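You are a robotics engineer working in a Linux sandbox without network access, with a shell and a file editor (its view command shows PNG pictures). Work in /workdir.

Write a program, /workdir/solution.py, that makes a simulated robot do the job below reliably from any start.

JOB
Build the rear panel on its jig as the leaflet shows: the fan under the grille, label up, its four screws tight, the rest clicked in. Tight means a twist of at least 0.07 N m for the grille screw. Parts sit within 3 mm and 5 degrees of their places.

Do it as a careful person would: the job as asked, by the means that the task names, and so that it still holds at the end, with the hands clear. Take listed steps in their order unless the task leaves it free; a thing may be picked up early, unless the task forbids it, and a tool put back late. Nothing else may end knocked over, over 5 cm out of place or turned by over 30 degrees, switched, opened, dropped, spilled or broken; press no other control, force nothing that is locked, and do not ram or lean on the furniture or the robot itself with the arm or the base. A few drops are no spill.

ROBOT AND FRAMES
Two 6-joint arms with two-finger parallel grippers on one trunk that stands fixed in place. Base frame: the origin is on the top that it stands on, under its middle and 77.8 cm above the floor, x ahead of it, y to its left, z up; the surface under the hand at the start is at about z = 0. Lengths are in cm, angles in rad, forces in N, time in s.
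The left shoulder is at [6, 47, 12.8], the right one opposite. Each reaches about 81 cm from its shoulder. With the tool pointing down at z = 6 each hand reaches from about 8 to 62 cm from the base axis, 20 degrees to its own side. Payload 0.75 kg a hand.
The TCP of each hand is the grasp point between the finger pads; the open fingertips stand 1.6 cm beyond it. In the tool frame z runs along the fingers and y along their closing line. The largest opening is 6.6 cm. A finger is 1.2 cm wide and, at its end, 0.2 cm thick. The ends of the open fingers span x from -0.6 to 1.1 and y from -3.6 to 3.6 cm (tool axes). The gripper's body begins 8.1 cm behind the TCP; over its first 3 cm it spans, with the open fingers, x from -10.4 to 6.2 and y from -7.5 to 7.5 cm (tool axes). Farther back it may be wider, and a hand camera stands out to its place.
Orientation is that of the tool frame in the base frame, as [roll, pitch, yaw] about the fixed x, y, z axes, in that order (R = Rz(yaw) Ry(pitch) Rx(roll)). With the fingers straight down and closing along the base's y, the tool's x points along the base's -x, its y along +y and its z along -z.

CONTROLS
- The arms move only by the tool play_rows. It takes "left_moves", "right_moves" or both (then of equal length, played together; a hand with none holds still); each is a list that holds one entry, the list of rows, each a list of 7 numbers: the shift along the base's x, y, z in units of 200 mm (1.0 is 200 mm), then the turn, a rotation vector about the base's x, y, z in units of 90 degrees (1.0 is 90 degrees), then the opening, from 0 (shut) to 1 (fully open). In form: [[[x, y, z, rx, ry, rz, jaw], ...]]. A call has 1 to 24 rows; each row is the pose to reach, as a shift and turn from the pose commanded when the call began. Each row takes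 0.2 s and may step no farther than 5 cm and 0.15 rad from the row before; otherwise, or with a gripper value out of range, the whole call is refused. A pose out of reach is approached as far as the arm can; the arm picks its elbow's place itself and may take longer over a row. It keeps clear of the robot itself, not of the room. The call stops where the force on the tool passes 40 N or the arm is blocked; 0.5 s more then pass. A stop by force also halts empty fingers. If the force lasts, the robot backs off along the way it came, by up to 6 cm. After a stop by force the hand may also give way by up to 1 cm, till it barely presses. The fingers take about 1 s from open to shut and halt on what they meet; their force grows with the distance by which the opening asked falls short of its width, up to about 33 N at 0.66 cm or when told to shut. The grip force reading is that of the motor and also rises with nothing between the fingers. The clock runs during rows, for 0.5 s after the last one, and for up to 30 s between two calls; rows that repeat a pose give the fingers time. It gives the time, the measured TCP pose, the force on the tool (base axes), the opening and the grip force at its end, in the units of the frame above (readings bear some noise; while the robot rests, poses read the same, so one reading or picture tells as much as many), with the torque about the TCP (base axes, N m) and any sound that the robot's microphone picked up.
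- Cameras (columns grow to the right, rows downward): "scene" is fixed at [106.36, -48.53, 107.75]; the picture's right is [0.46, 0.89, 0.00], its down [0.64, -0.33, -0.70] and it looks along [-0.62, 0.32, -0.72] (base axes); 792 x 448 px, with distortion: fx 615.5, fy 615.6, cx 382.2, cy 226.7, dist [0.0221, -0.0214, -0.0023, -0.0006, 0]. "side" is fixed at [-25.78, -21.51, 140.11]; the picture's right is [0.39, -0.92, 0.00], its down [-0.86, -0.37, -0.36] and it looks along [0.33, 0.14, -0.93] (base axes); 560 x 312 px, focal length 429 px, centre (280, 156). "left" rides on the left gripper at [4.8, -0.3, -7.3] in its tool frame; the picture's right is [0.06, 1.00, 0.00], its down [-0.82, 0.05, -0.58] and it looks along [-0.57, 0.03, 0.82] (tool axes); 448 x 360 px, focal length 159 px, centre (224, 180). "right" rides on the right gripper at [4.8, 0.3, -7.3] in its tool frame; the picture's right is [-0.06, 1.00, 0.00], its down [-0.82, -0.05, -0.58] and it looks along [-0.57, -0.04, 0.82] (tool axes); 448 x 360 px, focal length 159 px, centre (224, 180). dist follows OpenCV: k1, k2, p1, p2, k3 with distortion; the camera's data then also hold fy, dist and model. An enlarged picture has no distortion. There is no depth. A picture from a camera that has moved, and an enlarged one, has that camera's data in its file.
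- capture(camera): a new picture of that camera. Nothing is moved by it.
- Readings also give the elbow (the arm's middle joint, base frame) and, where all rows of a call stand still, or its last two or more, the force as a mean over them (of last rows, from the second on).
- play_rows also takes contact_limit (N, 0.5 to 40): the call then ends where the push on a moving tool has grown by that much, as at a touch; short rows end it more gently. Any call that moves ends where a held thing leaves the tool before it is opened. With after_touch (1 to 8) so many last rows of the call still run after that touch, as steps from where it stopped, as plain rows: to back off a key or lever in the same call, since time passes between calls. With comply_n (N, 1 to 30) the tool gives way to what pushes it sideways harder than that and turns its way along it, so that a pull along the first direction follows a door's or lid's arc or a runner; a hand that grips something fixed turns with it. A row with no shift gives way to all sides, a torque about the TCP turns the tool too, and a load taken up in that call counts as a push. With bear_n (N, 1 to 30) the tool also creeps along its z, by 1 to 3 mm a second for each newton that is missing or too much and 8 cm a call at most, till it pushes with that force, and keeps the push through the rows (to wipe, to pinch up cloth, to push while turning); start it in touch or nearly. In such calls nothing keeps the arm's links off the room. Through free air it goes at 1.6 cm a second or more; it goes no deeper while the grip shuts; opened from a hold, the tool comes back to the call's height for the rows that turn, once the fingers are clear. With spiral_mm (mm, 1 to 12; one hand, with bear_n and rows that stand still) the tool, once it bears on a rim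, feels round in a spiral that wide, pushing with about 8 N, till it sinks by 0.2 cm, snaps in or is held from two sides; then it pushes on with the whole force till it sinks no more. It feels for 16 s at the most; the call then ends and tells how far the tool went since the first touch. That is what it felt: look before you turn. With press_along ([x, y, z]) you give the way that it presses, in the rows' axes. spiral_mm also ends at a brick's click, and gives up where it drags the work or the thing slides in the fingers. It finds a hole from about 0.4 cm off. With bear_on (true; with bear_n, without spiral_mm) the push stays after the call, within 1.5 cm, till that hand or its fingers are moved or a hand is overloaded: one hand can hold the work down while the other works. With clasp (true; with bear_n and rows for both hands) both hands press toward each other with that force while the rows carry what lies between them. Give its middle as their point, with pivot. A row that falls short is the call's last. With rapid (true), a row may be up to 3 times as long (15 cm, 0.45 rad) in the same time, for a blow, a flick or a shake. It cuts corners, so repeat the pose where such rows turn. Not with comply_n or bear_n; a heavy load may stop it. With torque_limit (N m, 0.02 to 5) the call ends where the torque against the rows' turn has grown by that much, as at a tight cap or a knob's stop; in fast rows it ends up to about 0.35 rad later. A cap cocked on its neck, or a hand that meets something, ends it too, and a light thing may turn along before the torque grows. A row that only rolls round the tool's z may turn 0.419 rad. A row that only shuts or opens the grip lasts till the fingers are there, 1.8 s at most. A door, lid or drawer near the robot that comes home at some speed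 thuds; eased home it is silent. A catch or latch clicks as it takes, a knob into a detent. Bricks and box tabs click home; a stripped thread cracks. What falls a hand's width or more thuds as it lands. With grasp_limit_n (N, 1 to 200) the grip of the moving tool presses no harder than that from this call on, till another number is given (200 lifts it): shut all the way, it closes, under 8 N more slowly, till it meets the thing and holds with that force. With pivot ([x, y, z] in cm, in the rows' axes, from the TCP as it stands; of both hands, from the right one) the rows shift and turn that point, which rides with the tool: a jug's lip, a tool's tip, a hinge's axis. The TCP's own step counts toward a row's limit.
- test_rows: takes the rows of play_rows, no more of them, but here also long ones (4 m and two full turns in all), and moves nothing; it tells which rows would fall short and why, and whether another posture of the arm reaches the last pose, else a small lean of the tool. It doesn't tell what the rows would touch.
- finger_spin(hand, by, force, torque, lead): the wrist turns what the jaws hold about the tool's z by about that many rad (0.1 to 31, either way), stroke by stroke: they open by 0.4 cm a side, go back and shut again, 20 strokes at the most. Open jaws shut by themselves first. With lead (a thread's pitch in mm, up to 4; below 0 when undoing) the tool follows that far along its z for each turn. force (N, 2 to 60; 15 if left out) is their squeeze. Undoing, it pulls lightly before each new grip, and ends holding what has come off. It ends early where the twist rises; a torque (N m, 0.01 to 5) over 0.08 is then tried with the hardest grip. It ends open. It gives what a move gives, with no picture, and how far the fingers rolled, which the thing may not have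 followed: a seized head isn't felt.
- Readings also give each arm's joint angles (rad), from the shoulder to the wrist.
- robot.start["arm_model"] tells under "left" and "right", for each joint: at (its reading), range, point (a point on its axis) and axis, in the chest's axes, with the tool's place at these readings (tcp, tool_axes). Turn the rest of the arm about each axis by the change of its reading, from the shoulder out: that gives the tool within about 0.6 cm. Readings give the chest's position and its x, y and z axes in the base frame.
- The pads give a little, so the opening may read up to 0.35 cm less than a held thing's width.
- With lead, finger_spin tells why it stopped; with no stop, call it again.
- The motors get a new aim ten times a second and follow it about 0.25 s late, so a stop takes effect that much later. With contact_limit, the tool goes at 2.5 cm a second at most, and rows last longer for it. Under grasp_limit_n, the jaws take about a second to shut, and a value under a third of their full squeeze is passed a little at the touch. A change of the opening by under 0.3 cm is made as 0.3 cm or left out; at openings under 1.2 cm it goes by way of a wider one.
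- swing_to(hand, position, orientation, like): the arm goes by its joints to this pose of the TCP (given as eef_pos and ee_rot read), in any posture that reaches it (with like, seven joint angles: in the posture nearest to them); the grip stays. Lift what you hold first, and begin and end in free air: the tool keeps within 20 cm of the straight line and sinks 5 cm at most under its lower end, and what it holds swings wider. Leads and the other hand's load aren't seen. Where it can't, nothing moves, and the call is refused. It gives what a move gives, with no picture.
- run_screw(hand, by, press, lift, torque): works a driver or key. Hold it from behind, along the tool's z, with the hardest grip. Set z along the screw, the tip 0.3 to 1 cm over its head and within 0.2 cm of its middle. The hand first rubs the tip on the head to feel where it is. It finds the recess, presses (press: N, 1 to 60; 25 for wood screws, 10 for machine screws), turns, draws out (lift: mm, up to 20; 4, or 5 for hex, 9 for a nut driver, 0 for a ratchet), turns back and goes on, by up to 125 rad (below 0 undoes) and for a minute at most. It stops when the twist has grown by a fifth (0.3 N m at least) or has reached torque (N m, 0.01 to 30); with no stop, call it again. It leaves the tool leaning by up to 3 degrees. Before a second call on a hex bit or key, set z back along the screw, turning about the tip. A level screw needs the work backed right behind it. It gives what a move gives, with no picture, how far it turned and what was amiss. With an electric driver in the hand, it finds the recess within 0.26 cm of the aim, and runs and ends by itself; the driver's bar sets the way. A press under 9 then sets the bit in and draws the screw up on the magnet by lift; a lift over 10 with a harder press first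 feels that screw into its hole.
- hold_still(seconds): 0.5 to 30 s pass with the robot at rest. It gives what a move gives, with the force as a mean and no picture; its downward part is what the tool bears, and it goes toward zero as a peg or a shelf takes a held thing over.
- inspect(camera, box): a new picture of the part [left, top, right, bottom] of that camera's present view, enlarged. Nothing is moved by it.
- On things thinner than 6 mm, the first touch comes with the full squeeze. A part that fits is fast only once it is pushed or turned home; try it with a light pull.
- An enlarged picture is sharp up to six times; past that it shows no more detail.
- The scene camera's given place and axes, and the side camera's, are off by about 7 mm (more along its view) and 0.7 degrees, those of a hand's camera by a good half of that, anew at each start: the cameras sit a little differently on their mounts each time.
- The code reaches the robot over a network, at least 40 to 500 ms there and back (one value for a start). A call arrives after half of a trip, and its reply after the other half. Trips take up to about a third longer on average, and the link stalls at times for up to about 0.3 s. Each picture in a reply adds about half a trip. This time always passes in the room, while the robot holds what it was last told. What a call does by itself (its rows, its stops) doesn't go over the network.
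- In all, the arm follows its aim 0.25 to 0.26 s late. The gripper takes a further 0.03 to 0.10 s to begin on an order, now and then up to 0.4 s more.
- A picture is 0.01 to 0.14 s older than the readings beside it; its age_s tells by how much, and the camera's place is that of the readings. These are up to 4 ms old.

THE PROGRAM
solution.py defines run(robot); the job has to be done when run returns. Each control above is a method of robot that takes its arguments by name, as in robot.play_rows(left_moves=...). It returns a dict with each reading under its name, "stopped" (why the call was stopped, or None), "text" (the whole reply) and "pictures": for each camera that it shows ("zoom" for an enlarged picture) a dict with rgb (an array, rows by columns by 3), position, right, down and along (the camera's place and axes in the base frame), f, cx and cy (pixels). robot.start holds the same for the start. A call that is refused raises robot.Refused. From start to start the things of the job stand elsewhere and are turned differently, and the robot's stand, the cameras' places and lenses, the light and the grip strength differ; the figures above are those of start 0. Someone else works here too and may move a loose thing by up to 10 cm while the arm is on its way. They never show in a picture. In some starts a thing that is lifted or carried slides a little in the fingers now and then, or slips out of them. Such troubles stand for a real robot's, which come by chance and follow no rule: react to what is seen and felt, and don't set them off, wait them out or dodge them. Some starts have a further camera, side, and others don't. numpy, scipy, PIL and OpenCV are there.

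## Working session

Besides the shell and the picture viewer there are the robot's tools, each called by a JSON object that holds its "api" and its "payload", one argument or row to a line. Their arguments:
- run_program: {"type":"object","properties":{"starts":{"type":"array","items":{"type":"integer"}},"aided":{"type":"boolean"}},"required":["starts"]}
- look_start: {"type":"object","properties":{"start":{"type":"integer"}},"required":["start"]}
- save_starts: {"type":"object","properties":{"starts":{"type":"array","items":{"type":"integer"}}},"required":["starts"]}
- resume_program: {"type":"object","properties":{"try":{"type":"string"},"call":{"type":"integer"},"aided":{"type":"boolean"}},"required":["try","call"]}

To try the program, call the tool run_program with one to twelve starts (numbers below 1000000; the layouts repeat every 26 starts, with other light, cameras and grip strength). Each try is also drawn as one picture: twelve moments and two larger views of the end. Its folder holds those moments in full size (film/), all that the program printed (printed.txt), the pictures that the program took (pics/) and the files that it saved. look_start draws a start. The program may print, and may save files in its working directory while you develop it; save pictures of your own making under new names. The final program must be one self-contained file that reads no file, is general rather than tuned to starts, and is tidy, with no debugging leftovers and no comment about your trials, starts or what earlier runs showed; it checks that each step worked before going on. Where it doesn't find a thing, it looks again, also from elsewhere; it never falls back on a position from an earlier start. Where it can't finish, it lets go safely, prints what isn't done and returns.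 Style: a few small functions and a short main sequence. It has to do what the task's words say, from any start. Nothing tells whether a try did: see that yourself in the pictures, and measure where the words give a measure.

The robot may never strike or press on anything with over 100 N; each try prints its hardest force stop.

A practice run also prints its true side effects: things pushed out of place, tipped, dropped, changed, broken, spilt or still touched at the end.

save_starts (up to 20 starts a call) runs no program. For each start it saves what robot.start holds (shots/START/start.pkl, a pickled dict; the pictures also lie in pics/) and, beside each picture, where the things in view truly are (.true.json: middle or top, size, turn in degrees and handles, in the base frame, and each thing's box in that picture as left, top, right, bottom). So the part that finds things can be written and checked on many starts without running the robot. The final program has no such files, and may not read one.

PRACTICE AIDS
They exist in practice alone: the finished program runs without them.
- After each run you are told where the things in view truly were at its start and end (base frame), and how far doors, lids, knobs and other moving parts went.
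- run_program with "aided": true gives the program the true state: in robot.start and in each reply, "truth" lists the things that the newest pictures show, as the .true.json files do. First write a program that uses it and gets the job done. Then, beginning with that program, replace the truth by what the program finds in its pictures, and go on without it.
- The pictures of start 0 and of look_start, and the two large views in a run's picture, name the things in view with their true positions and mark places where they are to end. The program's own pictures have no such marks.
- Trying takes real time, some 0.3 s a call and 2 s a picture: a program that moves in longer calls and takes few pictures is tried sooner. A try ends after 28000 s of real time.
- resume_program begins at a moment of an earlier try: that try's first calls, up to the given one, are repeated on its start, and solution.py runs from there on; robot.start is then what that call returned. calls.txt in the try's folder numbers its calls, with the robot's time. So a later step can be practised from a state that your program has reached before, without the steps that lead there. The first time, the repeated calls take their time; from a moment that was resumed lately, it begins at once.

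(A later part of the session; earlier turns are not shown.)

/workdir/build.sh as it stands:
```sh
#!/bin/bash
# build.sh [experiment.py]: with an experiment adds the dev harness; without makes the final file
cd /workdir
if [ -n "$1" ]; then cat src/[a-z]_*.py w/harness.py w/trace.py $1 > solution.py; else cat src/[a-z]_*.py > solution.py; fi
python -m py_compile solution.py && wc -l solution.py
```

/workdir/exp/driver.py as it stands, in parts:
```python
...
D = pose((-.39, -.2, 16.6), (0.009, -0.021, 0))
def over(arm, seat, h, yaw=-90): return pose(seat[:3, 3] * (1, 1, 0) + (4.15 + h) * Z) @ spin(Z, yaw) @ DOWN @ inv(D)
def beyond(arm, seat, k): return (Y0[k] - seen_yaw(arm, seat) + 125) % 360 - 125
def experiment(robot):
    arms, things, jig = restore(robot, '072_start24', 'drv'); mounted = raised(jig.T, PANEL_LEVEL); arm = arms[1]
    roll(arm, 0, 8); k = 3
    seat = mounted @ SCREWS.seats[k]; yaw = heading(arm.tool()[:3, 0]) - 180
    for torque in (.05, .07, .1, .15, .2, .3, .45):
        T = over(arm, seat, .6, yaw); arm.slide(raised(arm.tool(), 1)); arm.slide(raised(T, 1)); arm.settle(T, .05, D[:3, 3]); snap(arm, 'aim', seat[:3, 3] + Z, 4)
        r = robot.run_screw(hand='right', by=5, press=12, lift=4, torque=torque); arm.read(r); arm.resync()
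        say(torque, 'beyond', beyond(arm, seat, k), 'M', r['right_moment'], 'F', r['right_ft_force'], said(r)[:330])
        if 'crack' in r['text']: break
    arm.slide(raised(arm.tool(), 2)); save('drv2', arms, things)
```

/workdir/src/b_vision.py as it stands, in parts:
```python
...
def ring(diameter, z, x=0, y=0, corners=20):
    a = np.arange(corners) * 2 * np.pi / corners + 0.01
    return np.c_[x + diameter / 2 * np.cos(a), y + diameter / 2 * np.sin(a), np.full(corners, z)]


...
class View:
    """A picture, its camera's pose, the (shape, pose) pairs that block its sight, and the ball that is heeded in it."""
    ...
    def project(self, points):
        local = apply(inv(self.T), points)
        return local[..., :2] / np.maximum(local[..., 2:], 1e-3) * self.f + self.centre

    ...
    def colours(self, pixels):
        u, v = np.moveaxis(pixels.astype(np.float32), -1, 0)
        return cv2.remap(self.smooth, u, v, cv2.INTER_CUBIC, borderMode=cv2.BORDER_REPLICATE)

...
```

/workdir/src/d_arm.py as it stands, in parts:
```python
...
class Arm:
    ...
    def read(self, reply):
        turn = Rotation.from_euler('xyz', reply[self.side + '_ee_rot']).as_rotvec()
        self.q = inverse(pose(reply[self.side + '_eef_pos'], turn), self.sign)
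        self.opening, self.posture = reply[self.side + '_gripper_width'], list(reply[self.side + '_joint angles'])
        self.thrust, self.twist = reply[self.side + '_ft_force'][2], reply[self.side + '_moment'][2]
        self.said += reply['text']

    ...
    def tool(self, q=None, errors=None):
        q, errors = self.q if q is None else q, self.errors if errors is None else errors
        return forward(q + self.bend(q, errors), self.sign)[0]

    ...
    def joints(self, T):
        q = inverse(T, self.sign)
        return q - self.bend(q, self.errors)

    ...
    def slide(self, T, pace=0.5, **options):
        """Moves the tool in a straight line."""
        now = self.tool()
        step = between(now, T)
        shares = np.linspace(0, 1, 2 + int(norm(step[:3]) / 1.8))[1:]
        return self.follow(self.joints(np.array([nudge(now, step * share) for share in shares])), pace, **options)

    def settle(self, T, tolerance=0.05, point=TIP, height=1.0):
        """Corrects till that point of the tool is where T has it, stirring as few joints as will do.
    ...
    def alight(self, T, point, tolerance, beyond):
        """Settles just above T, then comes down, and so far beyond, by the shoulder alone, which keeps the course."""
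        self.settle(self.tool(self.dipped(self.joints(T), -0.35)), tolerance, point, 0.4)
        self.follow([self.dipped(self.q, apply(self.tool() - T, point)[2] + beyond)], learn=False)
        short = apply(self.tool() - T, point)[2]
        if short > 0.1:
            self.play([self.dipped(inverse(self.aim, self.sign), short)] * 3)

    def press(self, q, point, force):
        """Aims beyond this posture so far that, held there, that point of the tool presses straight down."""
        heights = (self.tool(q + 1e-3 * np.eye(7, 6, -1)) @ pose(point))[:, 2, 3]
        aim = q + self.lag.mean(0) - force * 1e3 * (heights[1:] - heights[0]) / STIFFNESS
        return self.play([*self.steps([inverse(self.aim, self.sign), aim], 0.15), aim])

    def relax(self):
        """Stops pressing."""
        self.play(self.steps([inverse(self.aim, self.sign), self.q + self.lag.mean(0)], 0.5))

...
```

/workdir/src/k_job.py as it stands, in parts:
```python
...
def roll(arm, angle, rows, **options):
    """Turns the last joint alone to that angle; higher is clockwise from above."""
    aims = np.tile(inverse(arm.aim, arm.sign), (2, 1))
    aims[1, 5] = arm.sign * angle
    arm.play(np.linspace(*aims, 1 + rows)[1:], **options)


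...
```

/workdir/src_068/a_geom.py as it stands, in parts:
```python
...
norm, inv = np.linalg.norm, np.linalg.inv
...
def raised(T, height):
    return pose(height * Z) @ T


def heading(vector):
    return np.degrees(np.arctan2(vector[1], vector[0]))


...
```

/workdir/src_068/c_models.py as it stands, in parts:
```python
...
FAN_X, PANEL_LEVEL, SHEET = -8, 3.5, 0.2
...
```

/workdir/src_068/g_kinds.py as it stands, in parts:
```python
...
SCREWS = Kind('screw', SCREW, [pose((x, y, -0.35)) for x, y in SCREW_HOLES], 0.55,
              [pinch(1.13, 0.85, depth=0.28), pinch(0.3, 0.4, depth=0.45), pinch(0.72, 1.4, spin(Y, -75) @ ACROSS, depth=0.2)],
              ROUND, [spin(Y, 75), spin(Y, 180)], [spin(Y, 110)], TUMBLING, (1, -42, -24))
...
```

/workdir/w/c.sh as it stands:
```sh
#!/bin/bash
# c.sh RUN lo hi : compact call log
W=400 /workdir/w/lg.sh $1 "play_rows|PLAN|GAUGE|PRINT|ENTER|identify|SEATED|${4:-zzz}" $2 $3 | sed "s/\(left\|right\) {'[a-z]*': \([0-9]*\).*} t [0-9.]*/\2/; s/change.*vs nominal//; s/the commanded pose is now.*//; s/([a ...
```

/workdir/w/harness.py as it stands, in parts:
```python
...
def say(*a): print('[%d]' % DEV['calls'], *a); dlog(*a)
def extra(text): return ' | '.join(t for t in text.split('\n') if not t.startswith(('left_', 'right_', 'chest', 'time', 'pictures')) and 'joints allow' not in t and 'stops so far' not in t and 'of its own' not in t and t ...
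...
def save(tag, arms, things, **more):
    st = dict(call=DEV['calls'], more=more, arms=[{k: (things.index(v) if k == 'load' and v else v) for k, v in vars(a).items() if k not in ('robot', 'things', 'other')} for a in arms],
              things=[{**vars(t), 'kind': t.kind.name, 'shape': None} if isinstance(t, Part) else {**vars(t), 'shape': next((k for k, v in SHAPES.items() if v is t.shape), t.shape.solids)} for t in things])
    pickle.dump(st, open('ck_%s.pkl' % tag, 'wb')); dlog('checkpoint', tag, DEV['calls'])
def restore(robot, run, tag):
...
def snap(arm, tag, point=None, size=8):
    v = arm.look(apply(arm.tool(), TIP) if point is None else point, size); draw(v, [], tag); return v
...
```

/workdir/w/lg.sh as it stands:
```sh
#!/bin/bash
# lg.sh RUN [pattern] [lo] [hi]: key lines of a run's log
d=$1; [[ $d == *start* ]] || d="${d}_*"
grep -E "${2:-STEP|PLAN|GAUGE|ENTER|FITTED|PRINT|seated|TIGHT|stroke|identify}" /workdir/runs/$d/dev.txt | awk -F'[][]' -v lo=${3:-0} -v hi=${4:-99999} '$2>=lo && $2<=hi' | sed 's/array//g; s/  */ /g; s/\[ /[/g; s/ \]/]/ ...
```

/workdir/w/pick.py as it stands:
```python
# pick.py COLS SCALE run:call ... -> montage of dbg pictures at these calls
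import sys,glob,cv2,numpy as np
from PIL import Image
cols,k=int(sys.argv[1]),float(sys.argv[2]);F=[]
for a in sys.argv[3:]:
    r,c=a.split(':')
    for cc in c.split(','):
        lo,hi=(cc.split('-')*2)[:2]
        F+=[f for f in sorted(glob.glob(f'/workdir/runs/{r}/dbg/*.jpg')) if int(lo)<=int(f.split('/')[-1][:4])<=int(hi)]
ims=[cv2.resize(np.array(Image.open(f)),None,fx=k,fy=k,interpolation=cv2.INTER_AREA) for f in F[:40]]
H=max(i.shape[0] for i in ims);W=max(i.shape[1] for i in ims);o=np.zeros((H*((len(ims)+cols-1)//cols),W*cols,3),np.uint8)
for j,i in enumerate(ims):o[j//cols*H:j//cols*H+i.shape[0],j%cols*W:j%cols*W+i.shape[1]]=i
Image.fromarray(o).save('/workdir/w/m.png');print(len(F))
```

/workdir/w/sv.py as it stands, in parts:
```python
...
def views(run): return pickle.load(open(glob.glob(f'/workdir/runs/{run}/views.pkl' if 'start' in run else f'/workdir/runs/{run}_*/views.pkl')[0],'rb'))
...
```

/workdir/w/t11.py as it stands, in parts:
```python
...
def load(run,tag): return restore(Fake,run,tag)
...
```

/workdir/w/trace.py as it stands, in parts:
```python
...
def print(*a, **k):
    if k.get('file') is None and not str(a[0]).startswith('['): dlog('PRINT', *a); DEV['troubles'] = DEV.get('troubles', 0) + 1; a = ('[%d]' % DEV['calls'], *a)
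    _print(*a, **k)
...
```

View /workdir/w/m.png

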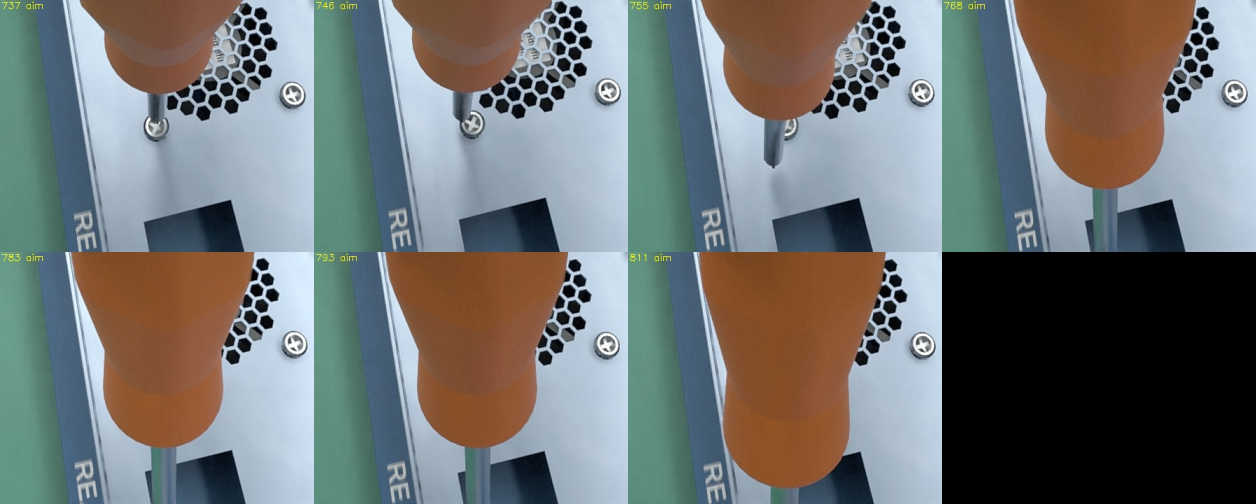

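```bash
cd /workdir; python - <<'E'
s=open('exp/driver.py').read()
s=s[:s.index('def experiment')]+'''
def experiment(robot):
    arms, things, jig = restore(robot, '072_start24', 'drv'); mounted = raised(jig.T, PANEL_LEVEL); arm = arms[1]
    roll(arm, -2.3, 8); k = 3; tip = D[:3, 3]
    seat = mounted @ SCREWS.seats[k]; yaw0 = heading(arm.tool()[:3, 0]) - 180
    for n in range(2):
        T = over(arm, seat, .5, yaw0); arm.slide(raised(T, 1)); arm.settle(T, .05, tip); snap(arm, 'aim', seat[:3, 3] + Z, 4)
        arm.alight(over(arm, seat, 0, yaw0), tip, .04, .1); out = []
        for i in range(28):
            arm.press(arm.joints(over(arm, seat, -.2, yaw0 - 10 * i)), tip, 12); said_ = arm.said
            out.append('%d:%.2f/%.0f' % (beyond(arm, seat, k), arm.twist, arm.thrust))
            if i % 9 == 0: snap(arm, 'turn', seat[:3, 3] + Z, 4)
            if 'heard' in said_: out.append(extra(said_))
            if 'crack' in said_: break
        say(*out); arm.relax(); arm.slide(raised(arm.tool(), 1.5)); roll(arm, -2.3, 16)
        if 'crack' in said_: break
    save('drv2', arms, things)
'''
open('exp/driver.py','w').write(s)
E
./build.sh exp/driver.py
```

```text
1806 solution.py
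```

{"api": "resume_program", "payload": {
  "try": "072_start24",
  "call": 731,
  "aided": true
}}

```text
start 24: the program ran to its end; ended at 1625 s after 175 calls; force stops 0; side effects: none; picture: runs/074_start24/film.png
truly, at the start (base frame, cm): exhaust fan middle [7.6, -16.0, 1.3], turned -73.0 degrees; rear panel middle [35.9, -5.0, 0.8], turned -85.0 degrees; grille screw middle [18.6, -8.5, 1.4], turned -87.0 degrees; grille screw middle [20.0, -2.9, 1.4], turned -177.0 degrees; grille screw middle [18.9, -12.6, 1.4], turned 16.0 degrees; grille screw middle [1.5, -31.6, 0.4], turned -144.0 degrees; power inlet middle [14.5, 16.6, 1.3], turned -177.0 degrees; snap-in rocker middle [1.9, 31.7, 0.8], turned -62.0 degrees; port blank middle [45.2, 20.6, 0.9], turned 124.0 degrees; grommet middle [21.5, -39.7, 0.7], turned -54.0 degrees; grommet middle [-2.0, -26.9, 0.7], turned -57.0 degrees; slot blank middle [35.4, 42.7, 0.9], turned -77.0 degrees; slot blank middle [19.1, 25.4, 0.9], turned -155.0 degrees; slot blank middle [17.9, 39.5, 0.9], turned 165.0 degrees; slot blank middle [35.2, 28.0, 0.9], turned 83.0 degrees; cross screwdriver middle [29.5, -33.6, 10.1], turned -90.0 degrees
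truly, at the end (base frame, cm): exhaust fan middle [20.8, 1.0, 2.3], turned -90.0 degrees; rear panel middle [20.8, -7.0, 4.3], turned -90.0 degrees; grille screw middle [23.3, 3.5, 3.4], turned -25.0 degrees; grille screw middle [23.3, -1.5, 3.4], turned -82.0 degrees; grille screw middle [18.3, 3.5, 3.4], turned -173.0 degrees; grille screw middle [18.3, -1.5, 3.4], turned 137.0 degrees; power inlet middle [14.5, 16.6, 1.3], turned -177.0 degrees; snap-in rocker middle [1.9, 31.7, 0.8], turned -62.0 degrees; port blank middle [45.2, 20.6, 0.9], turned 124.0 degrees; grommet middle [21.5, -39.7, 0.7], turned -54.0 degrees; grommet middle [-2.0, -26.9, 0.7], turned -57.0 degrees; slot blank middle [35.4, 42.7, 0.9], turned -77.0 degrees; slot blank middle [19.1, 25.4, 0.9], turned -155.0 degrees; slot blank middle [17.9, 39.5, 0.9], turned 165.0 degrees; slot blank middle [35.2, 28.0, 0.9], turned 83.0 degrees; cross screwdriver middle [20.2, -2.7, 13.0], turned 48.0 degrees
[814] -116:-0.03/15 -117:0.06/3 -117:-0.01/6 -117:0.07/3 -117:0.02/4 -117:0.03/5 -117:0.02/-1 -113:0.06/0 -103:0.03/1 -93:0.08/7 -84:0.02/1 -73:0.02/1 -63:0.05/0 -54:0.02/4 -44:0.05/-1 -35:0.01/7 -26:0.00/10 -17:0.05/10 -7:0.05/12 0:0.08/16 8:0.04/10 17:0.09/11 27:0.16/14 36:0.20/16 46:0.26/13 56:0.34/13 66:0.37/12 75:0.45/15
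[902] 75:0.00/8 75:0.00/4 75:0.06/2 75:0.00/2 75:0.04/8 75:0.06/-1 75:0.02/1 75:0.04/-1 75:0.08/5 75:0.47/7 85:0.50/7 94:0.53/2 103:0.62/0 113:0.70/3 121:0.73/4 131:0.77/5 139:0.80/7 141:0.68/13 141:0.57/13 149:0.89/9 158:0.51/11 158:0.20/8 158:0.40/13 158:0.43/7 158:-0.01/-2 158:0.03/-1 158:0.03/1 158:0.04/1
[905] real 315 s, 905 calls
```

```bash
cd /workdir
cat src/b_vision.py | sed -n 1,218p; cat w/t11.py
```

```text
# ---------------------------------------------------------------- shapes and pictures

NEAREST = 2.0                                        # nothing nearer to a camera is drawn


def rect(length, width, z, x=0, y=0):
    return np.array([[x + a * length / 2, y + b * width / 2, z] for a, b in ((-1, -1), (1, -1), (1, 1), (-1, 1))])


def ring(diameter, z, x=0, y=0, corners=20):
    a = np.arange(corners) * 2 * np.pi / corners + 0.01
    return np.c_[x + diameter / 2 * np.cos(a), y + diameter / 2 * np.sin(a), np.full(corners, z)]


def box(length, width, low, high, x=0, y=0):
    return np.vstack([rect(length, width, low, x, y), rect(length, width, high, x, y)])


def rounded(length, width, radius, low, high):
    return np.vstack([box(length - 2 * radius * (1 - np.cos(a)), width - 2 * radius * (1 - np.sin(a)), low, high)
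                      for a in np.radians([0, 30, 60, 90])])


def plug(length, width, low, high, chamfer):
    return np.vstack([rect(length - 2 * chamfer, width - 2 * chamfer, low), box(length, width, low + chamfer, high)])


def lathe(*rings):
    return np.vstack([ring(diameter, z) for diameter, z in rings])


class Shape:
    """Convex solids, marks (anticlockwise outlines on upward faces), and sheets with holes.

    A sheet is a box with the outlines of the holes through it; it hides nothing.
    """

    def __init__(self, solids, marks=(), sheet=None, holes=()):
        self.solids = list(solids) + ([] if sheet is None else [sheet])
        self.points, self.opaque = np.vstack(self.solids), len(solids)
        self.faces, edges = [], []
        for solid in self.solids:
            hull = ConvexHull(solid)
            self.faces.append(np.unique(hull.equations.round(5), axis=0))
            for (i, corner), j in np.ndenumerate(hull.neighbors):
                a, b = hull.equations[[i, j], :3]
                if j > i and a @ b < 0.9999:
                    edges.append((*solid[np.delete(hull.simplices[i], corner)], a, b, a @ b < 0.8))
        rims = [(mark, Z, True) for mark in marks] + [(hole, Z, False) for hole in holes]
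        rims += [(hole * (1, 1, 0), -Z, False) for hole in holes]
        for rim, face, sharp in rims:
            for a, b in zip(rim, np.roll(rim, -1, 0)):
                edges.append((a, b, face, np.cross(Z, b - a), sharp))
        self.starts, self.ends, *self.sides, self.sharp = map(np.array, zip(*edges))
        self.middle = (self.points.min(0) + self.points.max(0)) / 2
        self.radius = norm(self.points - self.middle, axis=1).max()

    def distance(self, points):
        return np.min([(points @ faces[:, :3].T + faces[:, 3]).max(-1) for faces in self.faces], 0)

    def hides(self, eye, points, margin=-0.01):
        hidden = np.zeros(len(points), bool)
        for faces in self.faces[:self.opaque]:
            a, b = points @ faces[:, :3].T + faces[:, 3] - margin, faces[:, :3] @ eye + faces[:, 3] - margin
            cut = a / (a - b + 1e-12)
            enter, leave = np.where((a > 0) & (b <= 0), cut, 0), np.where((a <= 0) & (b > 0), cut, 1)
            hidden |= (enter.max(1) < leave.min(1)) & ~((a > 0) & (b > 0)).any(1)
        return hidden

    def visible_edges(self, view, T, spacing=4):
        """Points every few pixels along the outlines and creases in view, and their directions."""
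        eye = apply(inv(T), view.T[:3, 3])
        start, run = self.starts, self.ends - self.starts
        sight = eye - start - run / 2
        facing = ((np.array(self.sides) * sight).sum(-1) > 0).sum(0)
        count = norm(np.cross(run, sight), axis=1) / (sight ** 2).sum(1) * view.f / spacing
        count = np.minimum(count, 600) * ((facing == 1) | (facing == 2) & self.sharp)
        ends = np.r_[0, np.cumsum(count)]
        marks = np.arange(0.5, ends[-1])
        edge = np.searchsorted(ends, marks) - 1
        points = start[edge] + run[edge] * ((marks - ends[edge]) / count[edge])[:, None]
        keep = np.flatnonzero(view.sees(apply(T, points)))
        keep = keep[~self.hides(eye, points[keep])]
        return points[keep], run[edge[keep]]


class View:
    """A picture, its camera's pose, the (shape, pose) pairs that block its sight, and the ball that is heeded in it."""

    def __init__(self, picture, T, blockers=()):
        self.rgb, self.f, self.T, self.blockers = picture['rgb'], picture['f'], T, list(blockers)
        self.centre, self.scope = np.array([picture['cx'], picture['cy']]) - 0.5, (0, np.inf)
        self.smooth, self.edges = cv2.GaussianBlur(self.rgb.astype(np.float32), (0, 0), 0.8), None

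    def project(self, points):
        local = apply(inv(self.T), points)
        return local[..., :2] / np.maximum(local[..., 2:], 1e-3) * self.f + self.centre

    def on_level(self, pixels, z):
        rays = np.insert((np.asarray(pixels, float) - self.centre) / self.f, 2, 1, -1) @ self.T[:3, :3].T
        return self.T[:3, 3] + rays * (z - self.T[2, 3]) / np.minimum(rays[..., 2:], -1e-3)

    def sees(self, points):
        pixels = self.project(points)
        seen = (pixels > 3).all(1) & (pixels < np.array(self.rgb.shape[1::-1]) - 4).all(1)
        seen &= norm(points - self.scope[0], axis=1) < self.scope[1]
        for shape, T in self.blockers:
            seen[seen] = ~shape.hides(apply(inv(T), self.T[:3, 3]), apply(inv(T), points[seen]), 0.07)
        return seen

    def silhouette(self, solids, T):
        mask = np.zeros(self.rgb.shape[:2], np.uint8)
        for solid in solids:
            corners = apply(inv(self.T) @ T, solid)
            front, back = corners[corners[:, 2] > NEAREST], corners[corners[:, 2] <= NEAREST, None]
            cuts = front + (back - front) * (front[:, 2:] - NEAREST) / (front[:, 2:] - back[..., 2:])
            if len(front):
                pixels = self.project(apply(self.T, np.vstack([front, *cuts])))
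                cv2.fillConvexPoly(mask, cv2.convexHull((pixels * 16).astype(np.int32)), 1, shift=4)
        return mask

    def foreign(self):
        """The pixels that show neither the green bench nor the blue plate of the jig."""
        red, green, blue = np.moveaxis(self.smooth, -1, 0)
        tint, light = (green - red) / (green + red + 20), np.maximum(green, blue)
        ground = tint > max(np.percentile(tint, 85), 0.18) - 0.095
        return ~ground | (light < 0.35 * np.median(np.r_[light[ground], 0]))

    def colours(self, pixels):
        u, v = np.moveaxis(pixels.astype(np.float32), -1, 0)
        return cv2.remap(self.smooth, u, v, cv2.INTER_CUBIC, borderMode=cv2.BORDER_REPLICATE)

    def edginess(self, pixels, along):
        """How clearly an edge runs near each pixel in the direction given for it, from 0 to 1."""
        if self.edges is None:
            down, right = np.gradient(self.smooth, axis=(0, 1))
            slopes = [norm(down * np.cos(a) - right * np.sin(a), axis=2) for a in np.arange(8) * np.pi / 8]
            clear = np.clip((2 * np.array(slopes) - np.roll(slopes, 4, 0) - 3) / 10, 0, 1)
            self.edges = np.array([cv2.GaussianBlur(cv2.dilate(e, np.ones((3, 3))), (0, 0), 2) for e in clear])
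        u, v = np.moveaxis(np.clip(pixels, 0, np.array(self.rgb.shape[1::-1]) - 1).round().astype(int), -1, 0)
        return self.edges[(np.arctan2(along[:, 1], along[:, 0]) * 8 / np.pi).round().astype(int) % 8, v, u]

    def find_edges(self, points, directions, reach):
        """Looks across each model edge for the picture's edge: its pixel, normal and weight."""
        pixels = self.project(points)
        along = self.project(points + 1e-3 * directions) - pixels
        along /= norm(along, axis=1)[:, None] + 1e-12
        across = along[:, ::-1] * (1, -1)
        steps = np.arange(-reach - 1.5, reach + 1.6, 0.5)
        lines = pixels[:, None] + steps[:, None] * across[:, None]
        profile = sum(self.colours(lines + side * along[:, None]) for side in (-1.3, 0, 1.3)) / 3
        slope = norm(profile[:, 2:] - profile[:, :-2], axis=2)
        left, mid, right, steps = slope[:, :-2], slope[:, 1:-1], slope[:, 2:], steps[2:-2]
        merit = ((mid > left) & (mid >= right)) * np.sqrt(mid) * np.exp(-0.7 * (steps / reach) ** 2)
        best = np.arange(len(points)), merit.argmax(1)
        weight = np.clip((mid[best] - 3) / 10, 0, 1) * (merit[best] > 0)
        peak = 0.25 * (left - right)[best] / np.minimum((left - 2 * mid + right)[best], -1e-6)
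        return pixels + (steps[best[1]] + np.clip(peak, -0.5, 0.5))[:, None] * across, across, weight

    def slopes(self, points, across, origin):
        """How far the points move across their edges, in pixels, for a nudge about origin."""
        local = apply(inv(self.T), points)
        pull = np.c_[across, -(across * local[:, :2]).sum(1) / local[:, 2]] * self.f / local[:, 2:]
        pull = pull @ self.T[:3, :3].T
        return np.c_[pull, np.cross(points - origin, pull)]


class Fit:
    """The pose of a shape, refined till its edges lie on those in the view.

    spread is how far the guess may be off, as a nudge of the frame axes. share is the part of the shape's
    edges that was found, crosswise that of the edges across its length, snug the part that fits closely, and
    weight what the view tells of the pose. strain counts against a pose that is far from the guess.
    """

    def __init__(self, view, shape, guess, spread, reaches, axes=None, start=None):
        prior = inv(nudges(guess, spread, axes))
        prior, self.weight = prior.T @ prior, np.zeros((6, 6))
        self.share = self.crosswise = self.snug = 0.0
        self.T = guess if start is None else start
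        for reach in reaches:
            points, directions = shape.visible_edges(view, self.T)
            if not len(points):
                break
            pixels, across, found = view.find_edges(apply(self.T, points), directions @ self.T[:3, :3].T, reach)
            for _ in range(3):
                miss = ((pixels - view.project(apply(self.T, points))) * across).sum(1)
                slopes = view.slopes(apply(self.T, points), across, self.T[:3, 3])
                weighted = slopes.T * found / (1 + (3 * miss / reach) ** 2) / 4
                self.weight, self.share = weighted @ slopes, np.mean(found * (abs(miss) < 1.5))
                self.crosswise = np.average(found * (abs(miss) < 1.5), weights=1.01 - (directions[:, 0] / norm(directions, axis=1)) ** 2)
                self.snug = np.mean(found / (1 + (miss / 0.6) ** 2))
                pull = weighted @ miss - prior @ between(guess, self.T)
                self.T = nudge(self.T, np.linalg.solve(self.weight + prior, pull))
        self.strain = 0.006 * between(guess, self.T) @ prior @ between(guess, self.T)


def nudges(T, spread, axes):
    """As columns, the nudges of T that come of nudging the frame axes by each part of the spread."""
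    axes = pose(T[:3, 3]) if axes is None else axes
    R = axes[:3, :3]
    return np.block([[R, np.cross(R.T, T[:3, 3] - axes[:3, 3]).T], [0 * R, R]]) * spread


def seek(view, shape, guess, spread, axes=None):
    """The best fit from the likeliest of many poses scattered round the guess."""
    points, directions = shape.visible_edges(view, guess, 7)
    steps = np.random.default_rng(0).normal(size=(1500, 6)) @ nudges(guess, spread, axes).T
    if len(points):
        points, directions = apply(guess, points), directions @ guess[:3, :3].T
        moved = points + steps[:, None, :3] + np.cross(steps[:, None, 3:], points - guess[:3, 3])
        along = view.project(points + 1e-3 * directions) - view.project(points)
        steps = steps[np.argsort(-view.edginess(view.project(moved), along).mean(1))]
    starts = [guess] + [nudge(guess, step) for step in steps[:4]]
    fits = [Fit(view, shape, guess, spread, (7, 5, 3, 3), axes, start) for start in starts]
    return max(fits + [Fit(view, shape, guess, spread, (3, 3), axes)], key=lambda fit: fit.share - fit.strain)
exec(open('/workdir/w/sv.py').read())
class Fake:
    start={'left_joint angles':[0]*7,'right_joint angles':[0]*7}
def load(run,tag): return restore(Fake,run,tag)
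def reply(run,call): return [r for r in pickle.load(open('/workdir/runs/%s/replies.pkl'%run,'rb')) if r['call']<=call][-1]
def setq(arm,r): arm.read(dict(r,text=''))
```

```bash
cd /workdir; cat w/sv.py; cat > w/t27.py <<'E'
exec(open('/workdir/w/t11.py').read())
import glob, sys
def harm(view, T, r):
    rim = ring(2 * r, 1.4, corners=48)
    tones = view.colours(view.project(T[:3, 3] + rim)[None])[0].mean(1)
    return (tones - tones.mean()) @ (rim[:, 0] + 1j * rim[:, 1]) ** 4 / r ** 4 / 48 , tones.std()
rows = []; ims = []
for d in sorted(glob.glob('/workdir/runs/068_start*'))[:8]:
    V = pickle.load(open(d + '/views.pkl', 'rb')); F = pickle.load(open(d + '/fits.pkl', 'rb'))
    for f in F:
        if f['shape'] == 'screw' and len(f['args']) == 1 and f['args'][0][0] == 0.06 and f['share'] > .5:
            v = V[f['view']]; ts = [t for t in v['truth'] if t['name'] == 'grille screw' and 'yaw' in t and norm(np.array(t['centre'][:2]) - f['T'][:2, 3]) < 1.5]
            if not ts or v['tool'][2, 2] > -.95: continue
            view = View(v, v['T']); hs = [harm(view, f['T'], r) for r in (.12, .16, .2, .24)]
            rows.append([(np.degrees(np.angle(h * np.exp(-4j * np.radians(ts[0]['yaw'])))) / 4, abs(h), abs(h) / s) for h, s in hs])
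            u = view.project(f['T'][:3, 3] + 1.4 * Z).astype(int); ims.append(cv2.resize(cv2.getRectSubPix(v['rgb'], (100, 100), tuple(map(float, u))), (120, 120)))
rows = np.array(rows); print(len(rows))
for k in range(4): print(np.sort(rows[:, k, 0]).round()[::3], np.percentile(rows[:, k, 1], [0, 10, 50]), np.percentile(rows[:, k, 2], [0, 10, 50]))
ims = ims[::2][:30]; ims += [ims[0] * 0] * (-len(ims) % 10)
Image.fromarray(np.vstack([np.hstack(ims[i:i + 10]) for i in range(0, len(ims), 10)])).save('/workdir/w/m.png')
E
python w/t27.py
```

```text
import os,json,glob,sys;os.chdir('/tmp')
exec(open('/workdir/solution.py').read())
seek=_seek;np.set_printoptions(precision=2,suppress=True,linewidth=200)
def show(im,f='/workdir/w/m.png'): Image.fromarray(im).save(f)
def tile(ims,cols):
    H=max(i.shape[0] for i in ims);W=max(i.shape[1] for i in ims);o=np.zeros((H*((len(ims)+cols-1)//cols),W*cols,3),np.uint8)
    for k,i in enumerate(ims):o[k//cols*H:k//cols*H+i.shape[0],k%cols*W:k%cols*W+i.shape[1]]=i
    return o
def overlay(v,items,k=1,px=3,gamma=.75,crop=None):
    im=cv2.resize((255*(v.rgb/255.)**gamma).astype(np.uint8),None,fx=k,fy=k,interpolation=cv2.INTER_CUBIC);U=[]
    for (sh,T),col in zip(items,[(255,0,0),(255,255,0),(0,0,255),(255,0,255)]*9):
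        P,_=sh.visible_edges(v,T,px);uv=((v.project(apply(T,P))+0.5)*k).astype(int);im[uv[:,1],uv[:,0]]=col;U.append(uv)
    if crop and len(U[0]):
        c=np.clip((U[0].min(0)+U[0].max(0))//2-crop//2,0,np.array(im.shape[1::-1])-crop);im=im[c[1]:c[1]+crop,c[0]:c[0]+crop]
    return np.ascontiguousarray(im[::-1,::-1])
def views(run): return pickle.load(open(glob.glob(f'/workdir/runs/{run}/views.pkl' if 'start' in run else f'/workdir/runs/{run}_*/views.pkl')[0],'rb'))
def mk(v): return View(v,v['T'],[(fingers(v['w'],0,5.9,9),v['tool'])])
def plot(series,title='',W=260,H=200,ylim=None):
    im=np.full((H,W,3),255,np.uint8);xs=np.concatenate([s[0] for s in series]);ys=np.concatenate([s[1] for s in series])
    x0,x1=xs.min(),xs.max();y0,y1=ylim or (ys.min(),ys.max());X=lambda x:int(5+(x-x0)/(x1-x0+1e-9)*(W-10));Y=lambda y:int(H-5-(y-y0)/(y1-y0+1e-9)*(H-20))
    st=next(s for s in (.01,.02,.05,.1,.2,.5,1,2,5,10,20,50,100,1000) if (y1-y0)/s<8)
    for y in np.arange(np.ceil(y0/st)*st,y1,st): cv2.line(im,(0,Y(y)),(W,Y(y)),(200,200,200));cv2.putText(im,'%g'%round(y,3),(0,Y(y)),0,.35,(0,0,0))
    if x0<0<x1: cv2.line(im,(X(0),0),(X(0),H),(200,200,200))
    for x,y,c in series:
        for a,b in zip(x,y): cv2.circle(im,(X(a),Y(b)),1,dict(k=(0,0,0),b=(0,0,255),r=(255,0,0),g=(0,160,0))[c],-1)
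    cv2.putText(im,title,(40,10),0,.4,(0,0,0));return im
[0] 58
[-45. -42. -39. -38. -36. -35. -33. -28. -24.  -5.   3.  15.  25.  31.  33.  34.  36.  37.  40.  44.] [0.3  1.71 4.44] [0.03 0.06 0.18]
[-42. -35. -34. -27. -14.  -5.   3.  12.  23.  27.  32.  34.  36.  38.  39.  40.  41.  42.  43.  44.] [0.75 2.9  6.01] [0.04 0.1  0.2 ]
[-42. -41. -29. -25.  -9.  -1.   4.   7.  19.  22.  26.  30.  32.  33.  35.  37.  38.  40.  41.  43.] [0.16 2.17 5.44] [0.01 0.08 0.2 ]
[-44. -33. -29. -26. -12.  -3.   0.   8.  12.  14.  18.  26.  27.  28.  31.  32.  36.  38.  40.  45.] [0.78 2.35 5.07] [0.03 0.07 0.17]
```

View /workdir/w/m.png

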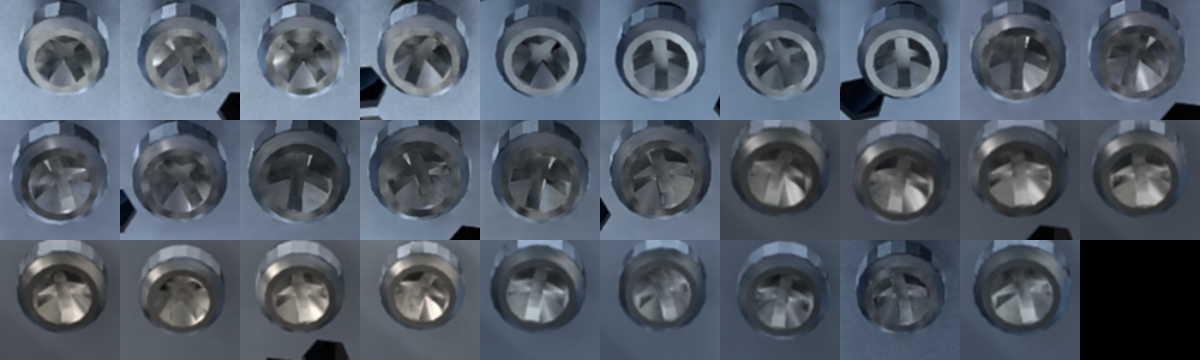

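```bash
cd /workdir; W=170 w/lg.sh 069_start1 "STEP|PLAN|GAUGE|ENTER|FITTED|SEATED|PRINT|fit panel" 400 535
```

```text
[412] GAUGE screw change [-0.13 0.07 -0.03 1.46 3.65 -2.59] vs nominal [-0.07 0.06 -0.16 -1.32 -3.59 2.31] w 1.3 depth 9.53
[419] PLAN screw left from [36. -7.9 0.5] to [27.9 18.4 3.2] z 1.00 final True lean 45 30 w 0.85 1.9 s
[434] GAUGE screw change [0. -0.07 0.06 -0.9 0.51 -0.17] vs nominal [0.1 0. 0.17 -0.06 0.97 0.07] w 0.78 depth 9.78
[437] GAUGE screw change [0.03 -0.01 -0. -0.16 -1.13 -0.11] vs nominal [0.08 -0.01 0.18 0.31 -0.11 -0.01] w 0.78 depth 9.79
[439] GAUGE screw change [0.01 -0. -0. -0.07 -0.34 -0.11] vs nominal [0.07 -0.01 0.19 0.48 -0.43 0.03] w 0.78 depth 9.80
[440] fit panel share 0.63 moved [0.06 -0.06 -0.01 0.23 -0.43 0.08] at [25.42 7.87 3.49]
[440] fit panel share 0.89 moved [0.01 -0.02 0. 0. -0. 0.] at [25.43 7.85 3.49]
[451] GAUGE screw change [0.02 0.01 -0. 0.3 -0.45 -0.19] vs nominal [0.05 -0.01 0.2 0.39 -0.92 0.29] w 0.78 depth 9.81
[451] ENTER stand_in False [0.1 -0.04 0.53 0.6 -0.73 -0.7] [-5.0, 9.4, 18.6] False
[453] GAUGE screw change [-0.01 0. 0.01 0.17 -0.21 -0.1] vs nominal [0.05 -0.01 0.19 0.32 -1.16 0.44] w 0.78 depth 9.80
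[456] GAUGE screw change [0. -0. 0. -0.03 -0.17 -0.13] vs nominal [0.05 -0.01 0.19 0.44 -1.32 0.52] w 0.78 depth 9.80
[457] fit panel share 0.60 moved [0.09 -0.07 0.01 0.18 -0.41 0.09] at [25.45 7.85 3.51]
[457] fit panel share 0.88 moved [0.01 -0.01 0. 0. -0. -0.] at [25.46 7.84 3.51]
[467] GAUGE screw change [-0. 0.01 0. 0.2 0.2 -0.08] vs nominal [0.05 -0. 0.19 0.28 -1.15 0.71] w 0.74 depth 9.80
[467] ENTER stand_in False [-0.05 -0.01 0.34 1.08 0.05 -0.78] [-6.6, 7.1, 18.5] False
[469] GAUGE screw change [0. -0. 0.01 0.15 -0.66 -0.23] vs nominal [0.05 -0. 0.19 0.35 -1.84 0.92] w 0.74 depth 9.79
[472] GAUGE screw change [0. -0. -0. -0.19 -0.18 -0.22] vs nominal [0.04 -0.01 0.19 0.66 -1.98 1.] w 0.74 depth 9.80
[473] fit panel share 0.61 moved [-0.01 -0.01 -0.02 0.22 -0.32 0.01] at [25.36 7.92 3.48]
[473] fit panel share 0.85 moved [-0. -0. 0. 0. -0. -0.] at [25.36 7.92 3.48]
[481] GAUGE screw change [-0.02 0.02 0. 0.75 1.05 -0.27] vs nominal [0.05 0.01 0.18 -0. -1.08 1.71] w 0.74 depth 9.79
[481] ENTER stand_in False [0.1 0.07 0.39 1.54 0.62 -0.73] [-6.2, 7.7, 18.3] False
[483] GAUGE screw change [0.07 -0.03 0.02 -1.18 -4.52 -0.42] vs nominal [-0.01 -0.03 0.19 1.82 -5.35 1.03] w 0.74 depth 9.79
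[490] GAUGE screw change [0.07 0.02 0.02 1.35 -4.38 -0.39] vs nominal [-0.08 -0.03 0.2 1.52 -9.91 1.57] w 0.74 depth 9.79
[491] fit panel share 0.16 moved [-0.02 -0.1 -0.01 0.01 -0.03 -0.14] at [25.34 7.82 3.49]
[491] fit panel share 0.61 moved [-0.19 -0.07 -0. 0. -0. 0.] at [25.17 7.85 3.5]
[507] GAUGE screw change [0.11 0.05 0.09 1.49 -4.76 -0.03] vs nominal [-0.22 0. 0.16 0.98 -14.86 1.91] w 0.74 depth 9.80
[507] ENTER stand_in False [0.53 -0.2 1.28 1.2 -6.54 -1.06] [-4.3, 2.2, 18.4] False
[509] GAUGE screw change [0.01 0.01 0.03 0.7 -1.84 -0.22] vs nominal [-0.25 0. 0.14 0.76 -16.79 2.28] w 0.74 depth 9.77
[511] GAUGE screw change [0.16 -0.01 0.01 0.28 -7.27 -0.11] vs nominal [-0.4 -0.04 0.16 1.93 -23.96 2.] w 0.74 depth 9.82
[512] fit panel share 0.14 moved [-0.36 0.19 0.01 -0.11 0.04 0.09] at [25.01 8.11 3.51]
[512] fit panel share 0.07 moved [-0.02 0.02 -0. -0. -0. -0.] at [25.34 7.95 3.5]
[528] GAUGE screw change [0.09 0.01 0.04 0.1 -4.22 -0.4] vs nominal [-0.49 -0.05 0.13 2.74 -28.12 2.18] w 0.74 depth 9.81
[528] ENTER stand_in False [0.31 -0.27 1.33 -0.65 -4.79 -0.9] [-7.4, 13.4, 28.2] False
[529] PRINT fit screw 3: the screw does not go in
[529] STEP clear the jig
[529] PRINT clear the jig: the screw cannot be put down as it is held
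[529] PRINT clear the jig: the screw cannot be put down as it is held
[529] PRINT clear the jig: the screw cannot be put down as it is held
[529] PRINT clear the jig: the screw cannot be put down as it is held
[529] PRINT clear the jig: the screw cannot be put down as it is held
[529] PRINT clear the jig: the screw cannot be put down as it is held
[529] PRINT clear the jig: the screw cannot be put down as it is held
[529] PRINT enough
[529] PRINT real 555 s, 529 calls
```

```bash
cd /workdir; w/c.sh 069_start1 473 492; python w/pick.py 4 0.75 069_start1:467-512
```

```text
[474] 3 [27.56,17.48,6.76] F [0.7,-1.8,4.0] w 0.74 32.7 
[475] 3 [27.48,17.51,6.71] F [0.7,-3.1,0.5] w 0.74 33.7 
[476] 3 [27.48,17.53,6.72] F [-0.6,1.8,-1.1] w 0.74 33.0 
[477] 3 [27.49,17.52,6.73] F [0.6,0.3,-0.6] w 0.74 32.9 
[478] 3 [27.55,17.62,6.24] F [-0.4,0.7,6.0] w 0.74 33.0 
[479] 4 [27.56,17.61,6.22] F [-2.6,4.5,13.0] w 0.74 33.1 
[480] 4 [27.59,17.57,6.2] F [-6.2,7.7,18.3] w 0.74 32.5 
[481] GAUGE screw  [0.05 0.01 0.18 -0. -1.08 1.71] w 0.74 depth 9.79
[481] ENTER stand_in False [0.1 0.07 0.39 1.54 0.62 -0.73] [-6.2,7.7,18.3] False
[482] 3 [27.35,17.5,6.61] F [-0.3,-4.2,-12.5] w 0.74 32.8 
[483] GAUGE screw  [-0.01 -0.03 0.19 1.82 -5.35 1.03] w 0.74 depth 9.79
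[484] 4 [27.5,17.6,6.82] F [-2.6,-3.2,-9.9] w 0.74 32.5 
[485] 3 [27.56,17.62,6.92] F [-1.2,-7.5,-8.8] w 0.74 32.5 
[486] 3 [27.64,17.63,7.05] F [-1.9,-7.6,-9.0] w 0.74 33.1 
[487] 3 [27.97,17.67,7.22] F [-0.4,-1.1,-2.2] w 0.74 33.5 
[488] 3 [27.98,17.68,7.23] F [0.4,-0.7,-3.3] w 0.74 32.8 
[489] 3 [27.87,17.73,7.15] F [-0.5,-0.7,-3.4] w 0.74 32.9 
[490] GAUGE screw  [-0.08 -0.03 0.2 1.52 -9.91 1.57] w 0.74 depth 9.79
[492] 4 [28.35,17.79,7.07] F [-6.4,5.7,10.3] w 0.74 32.3 
15
```

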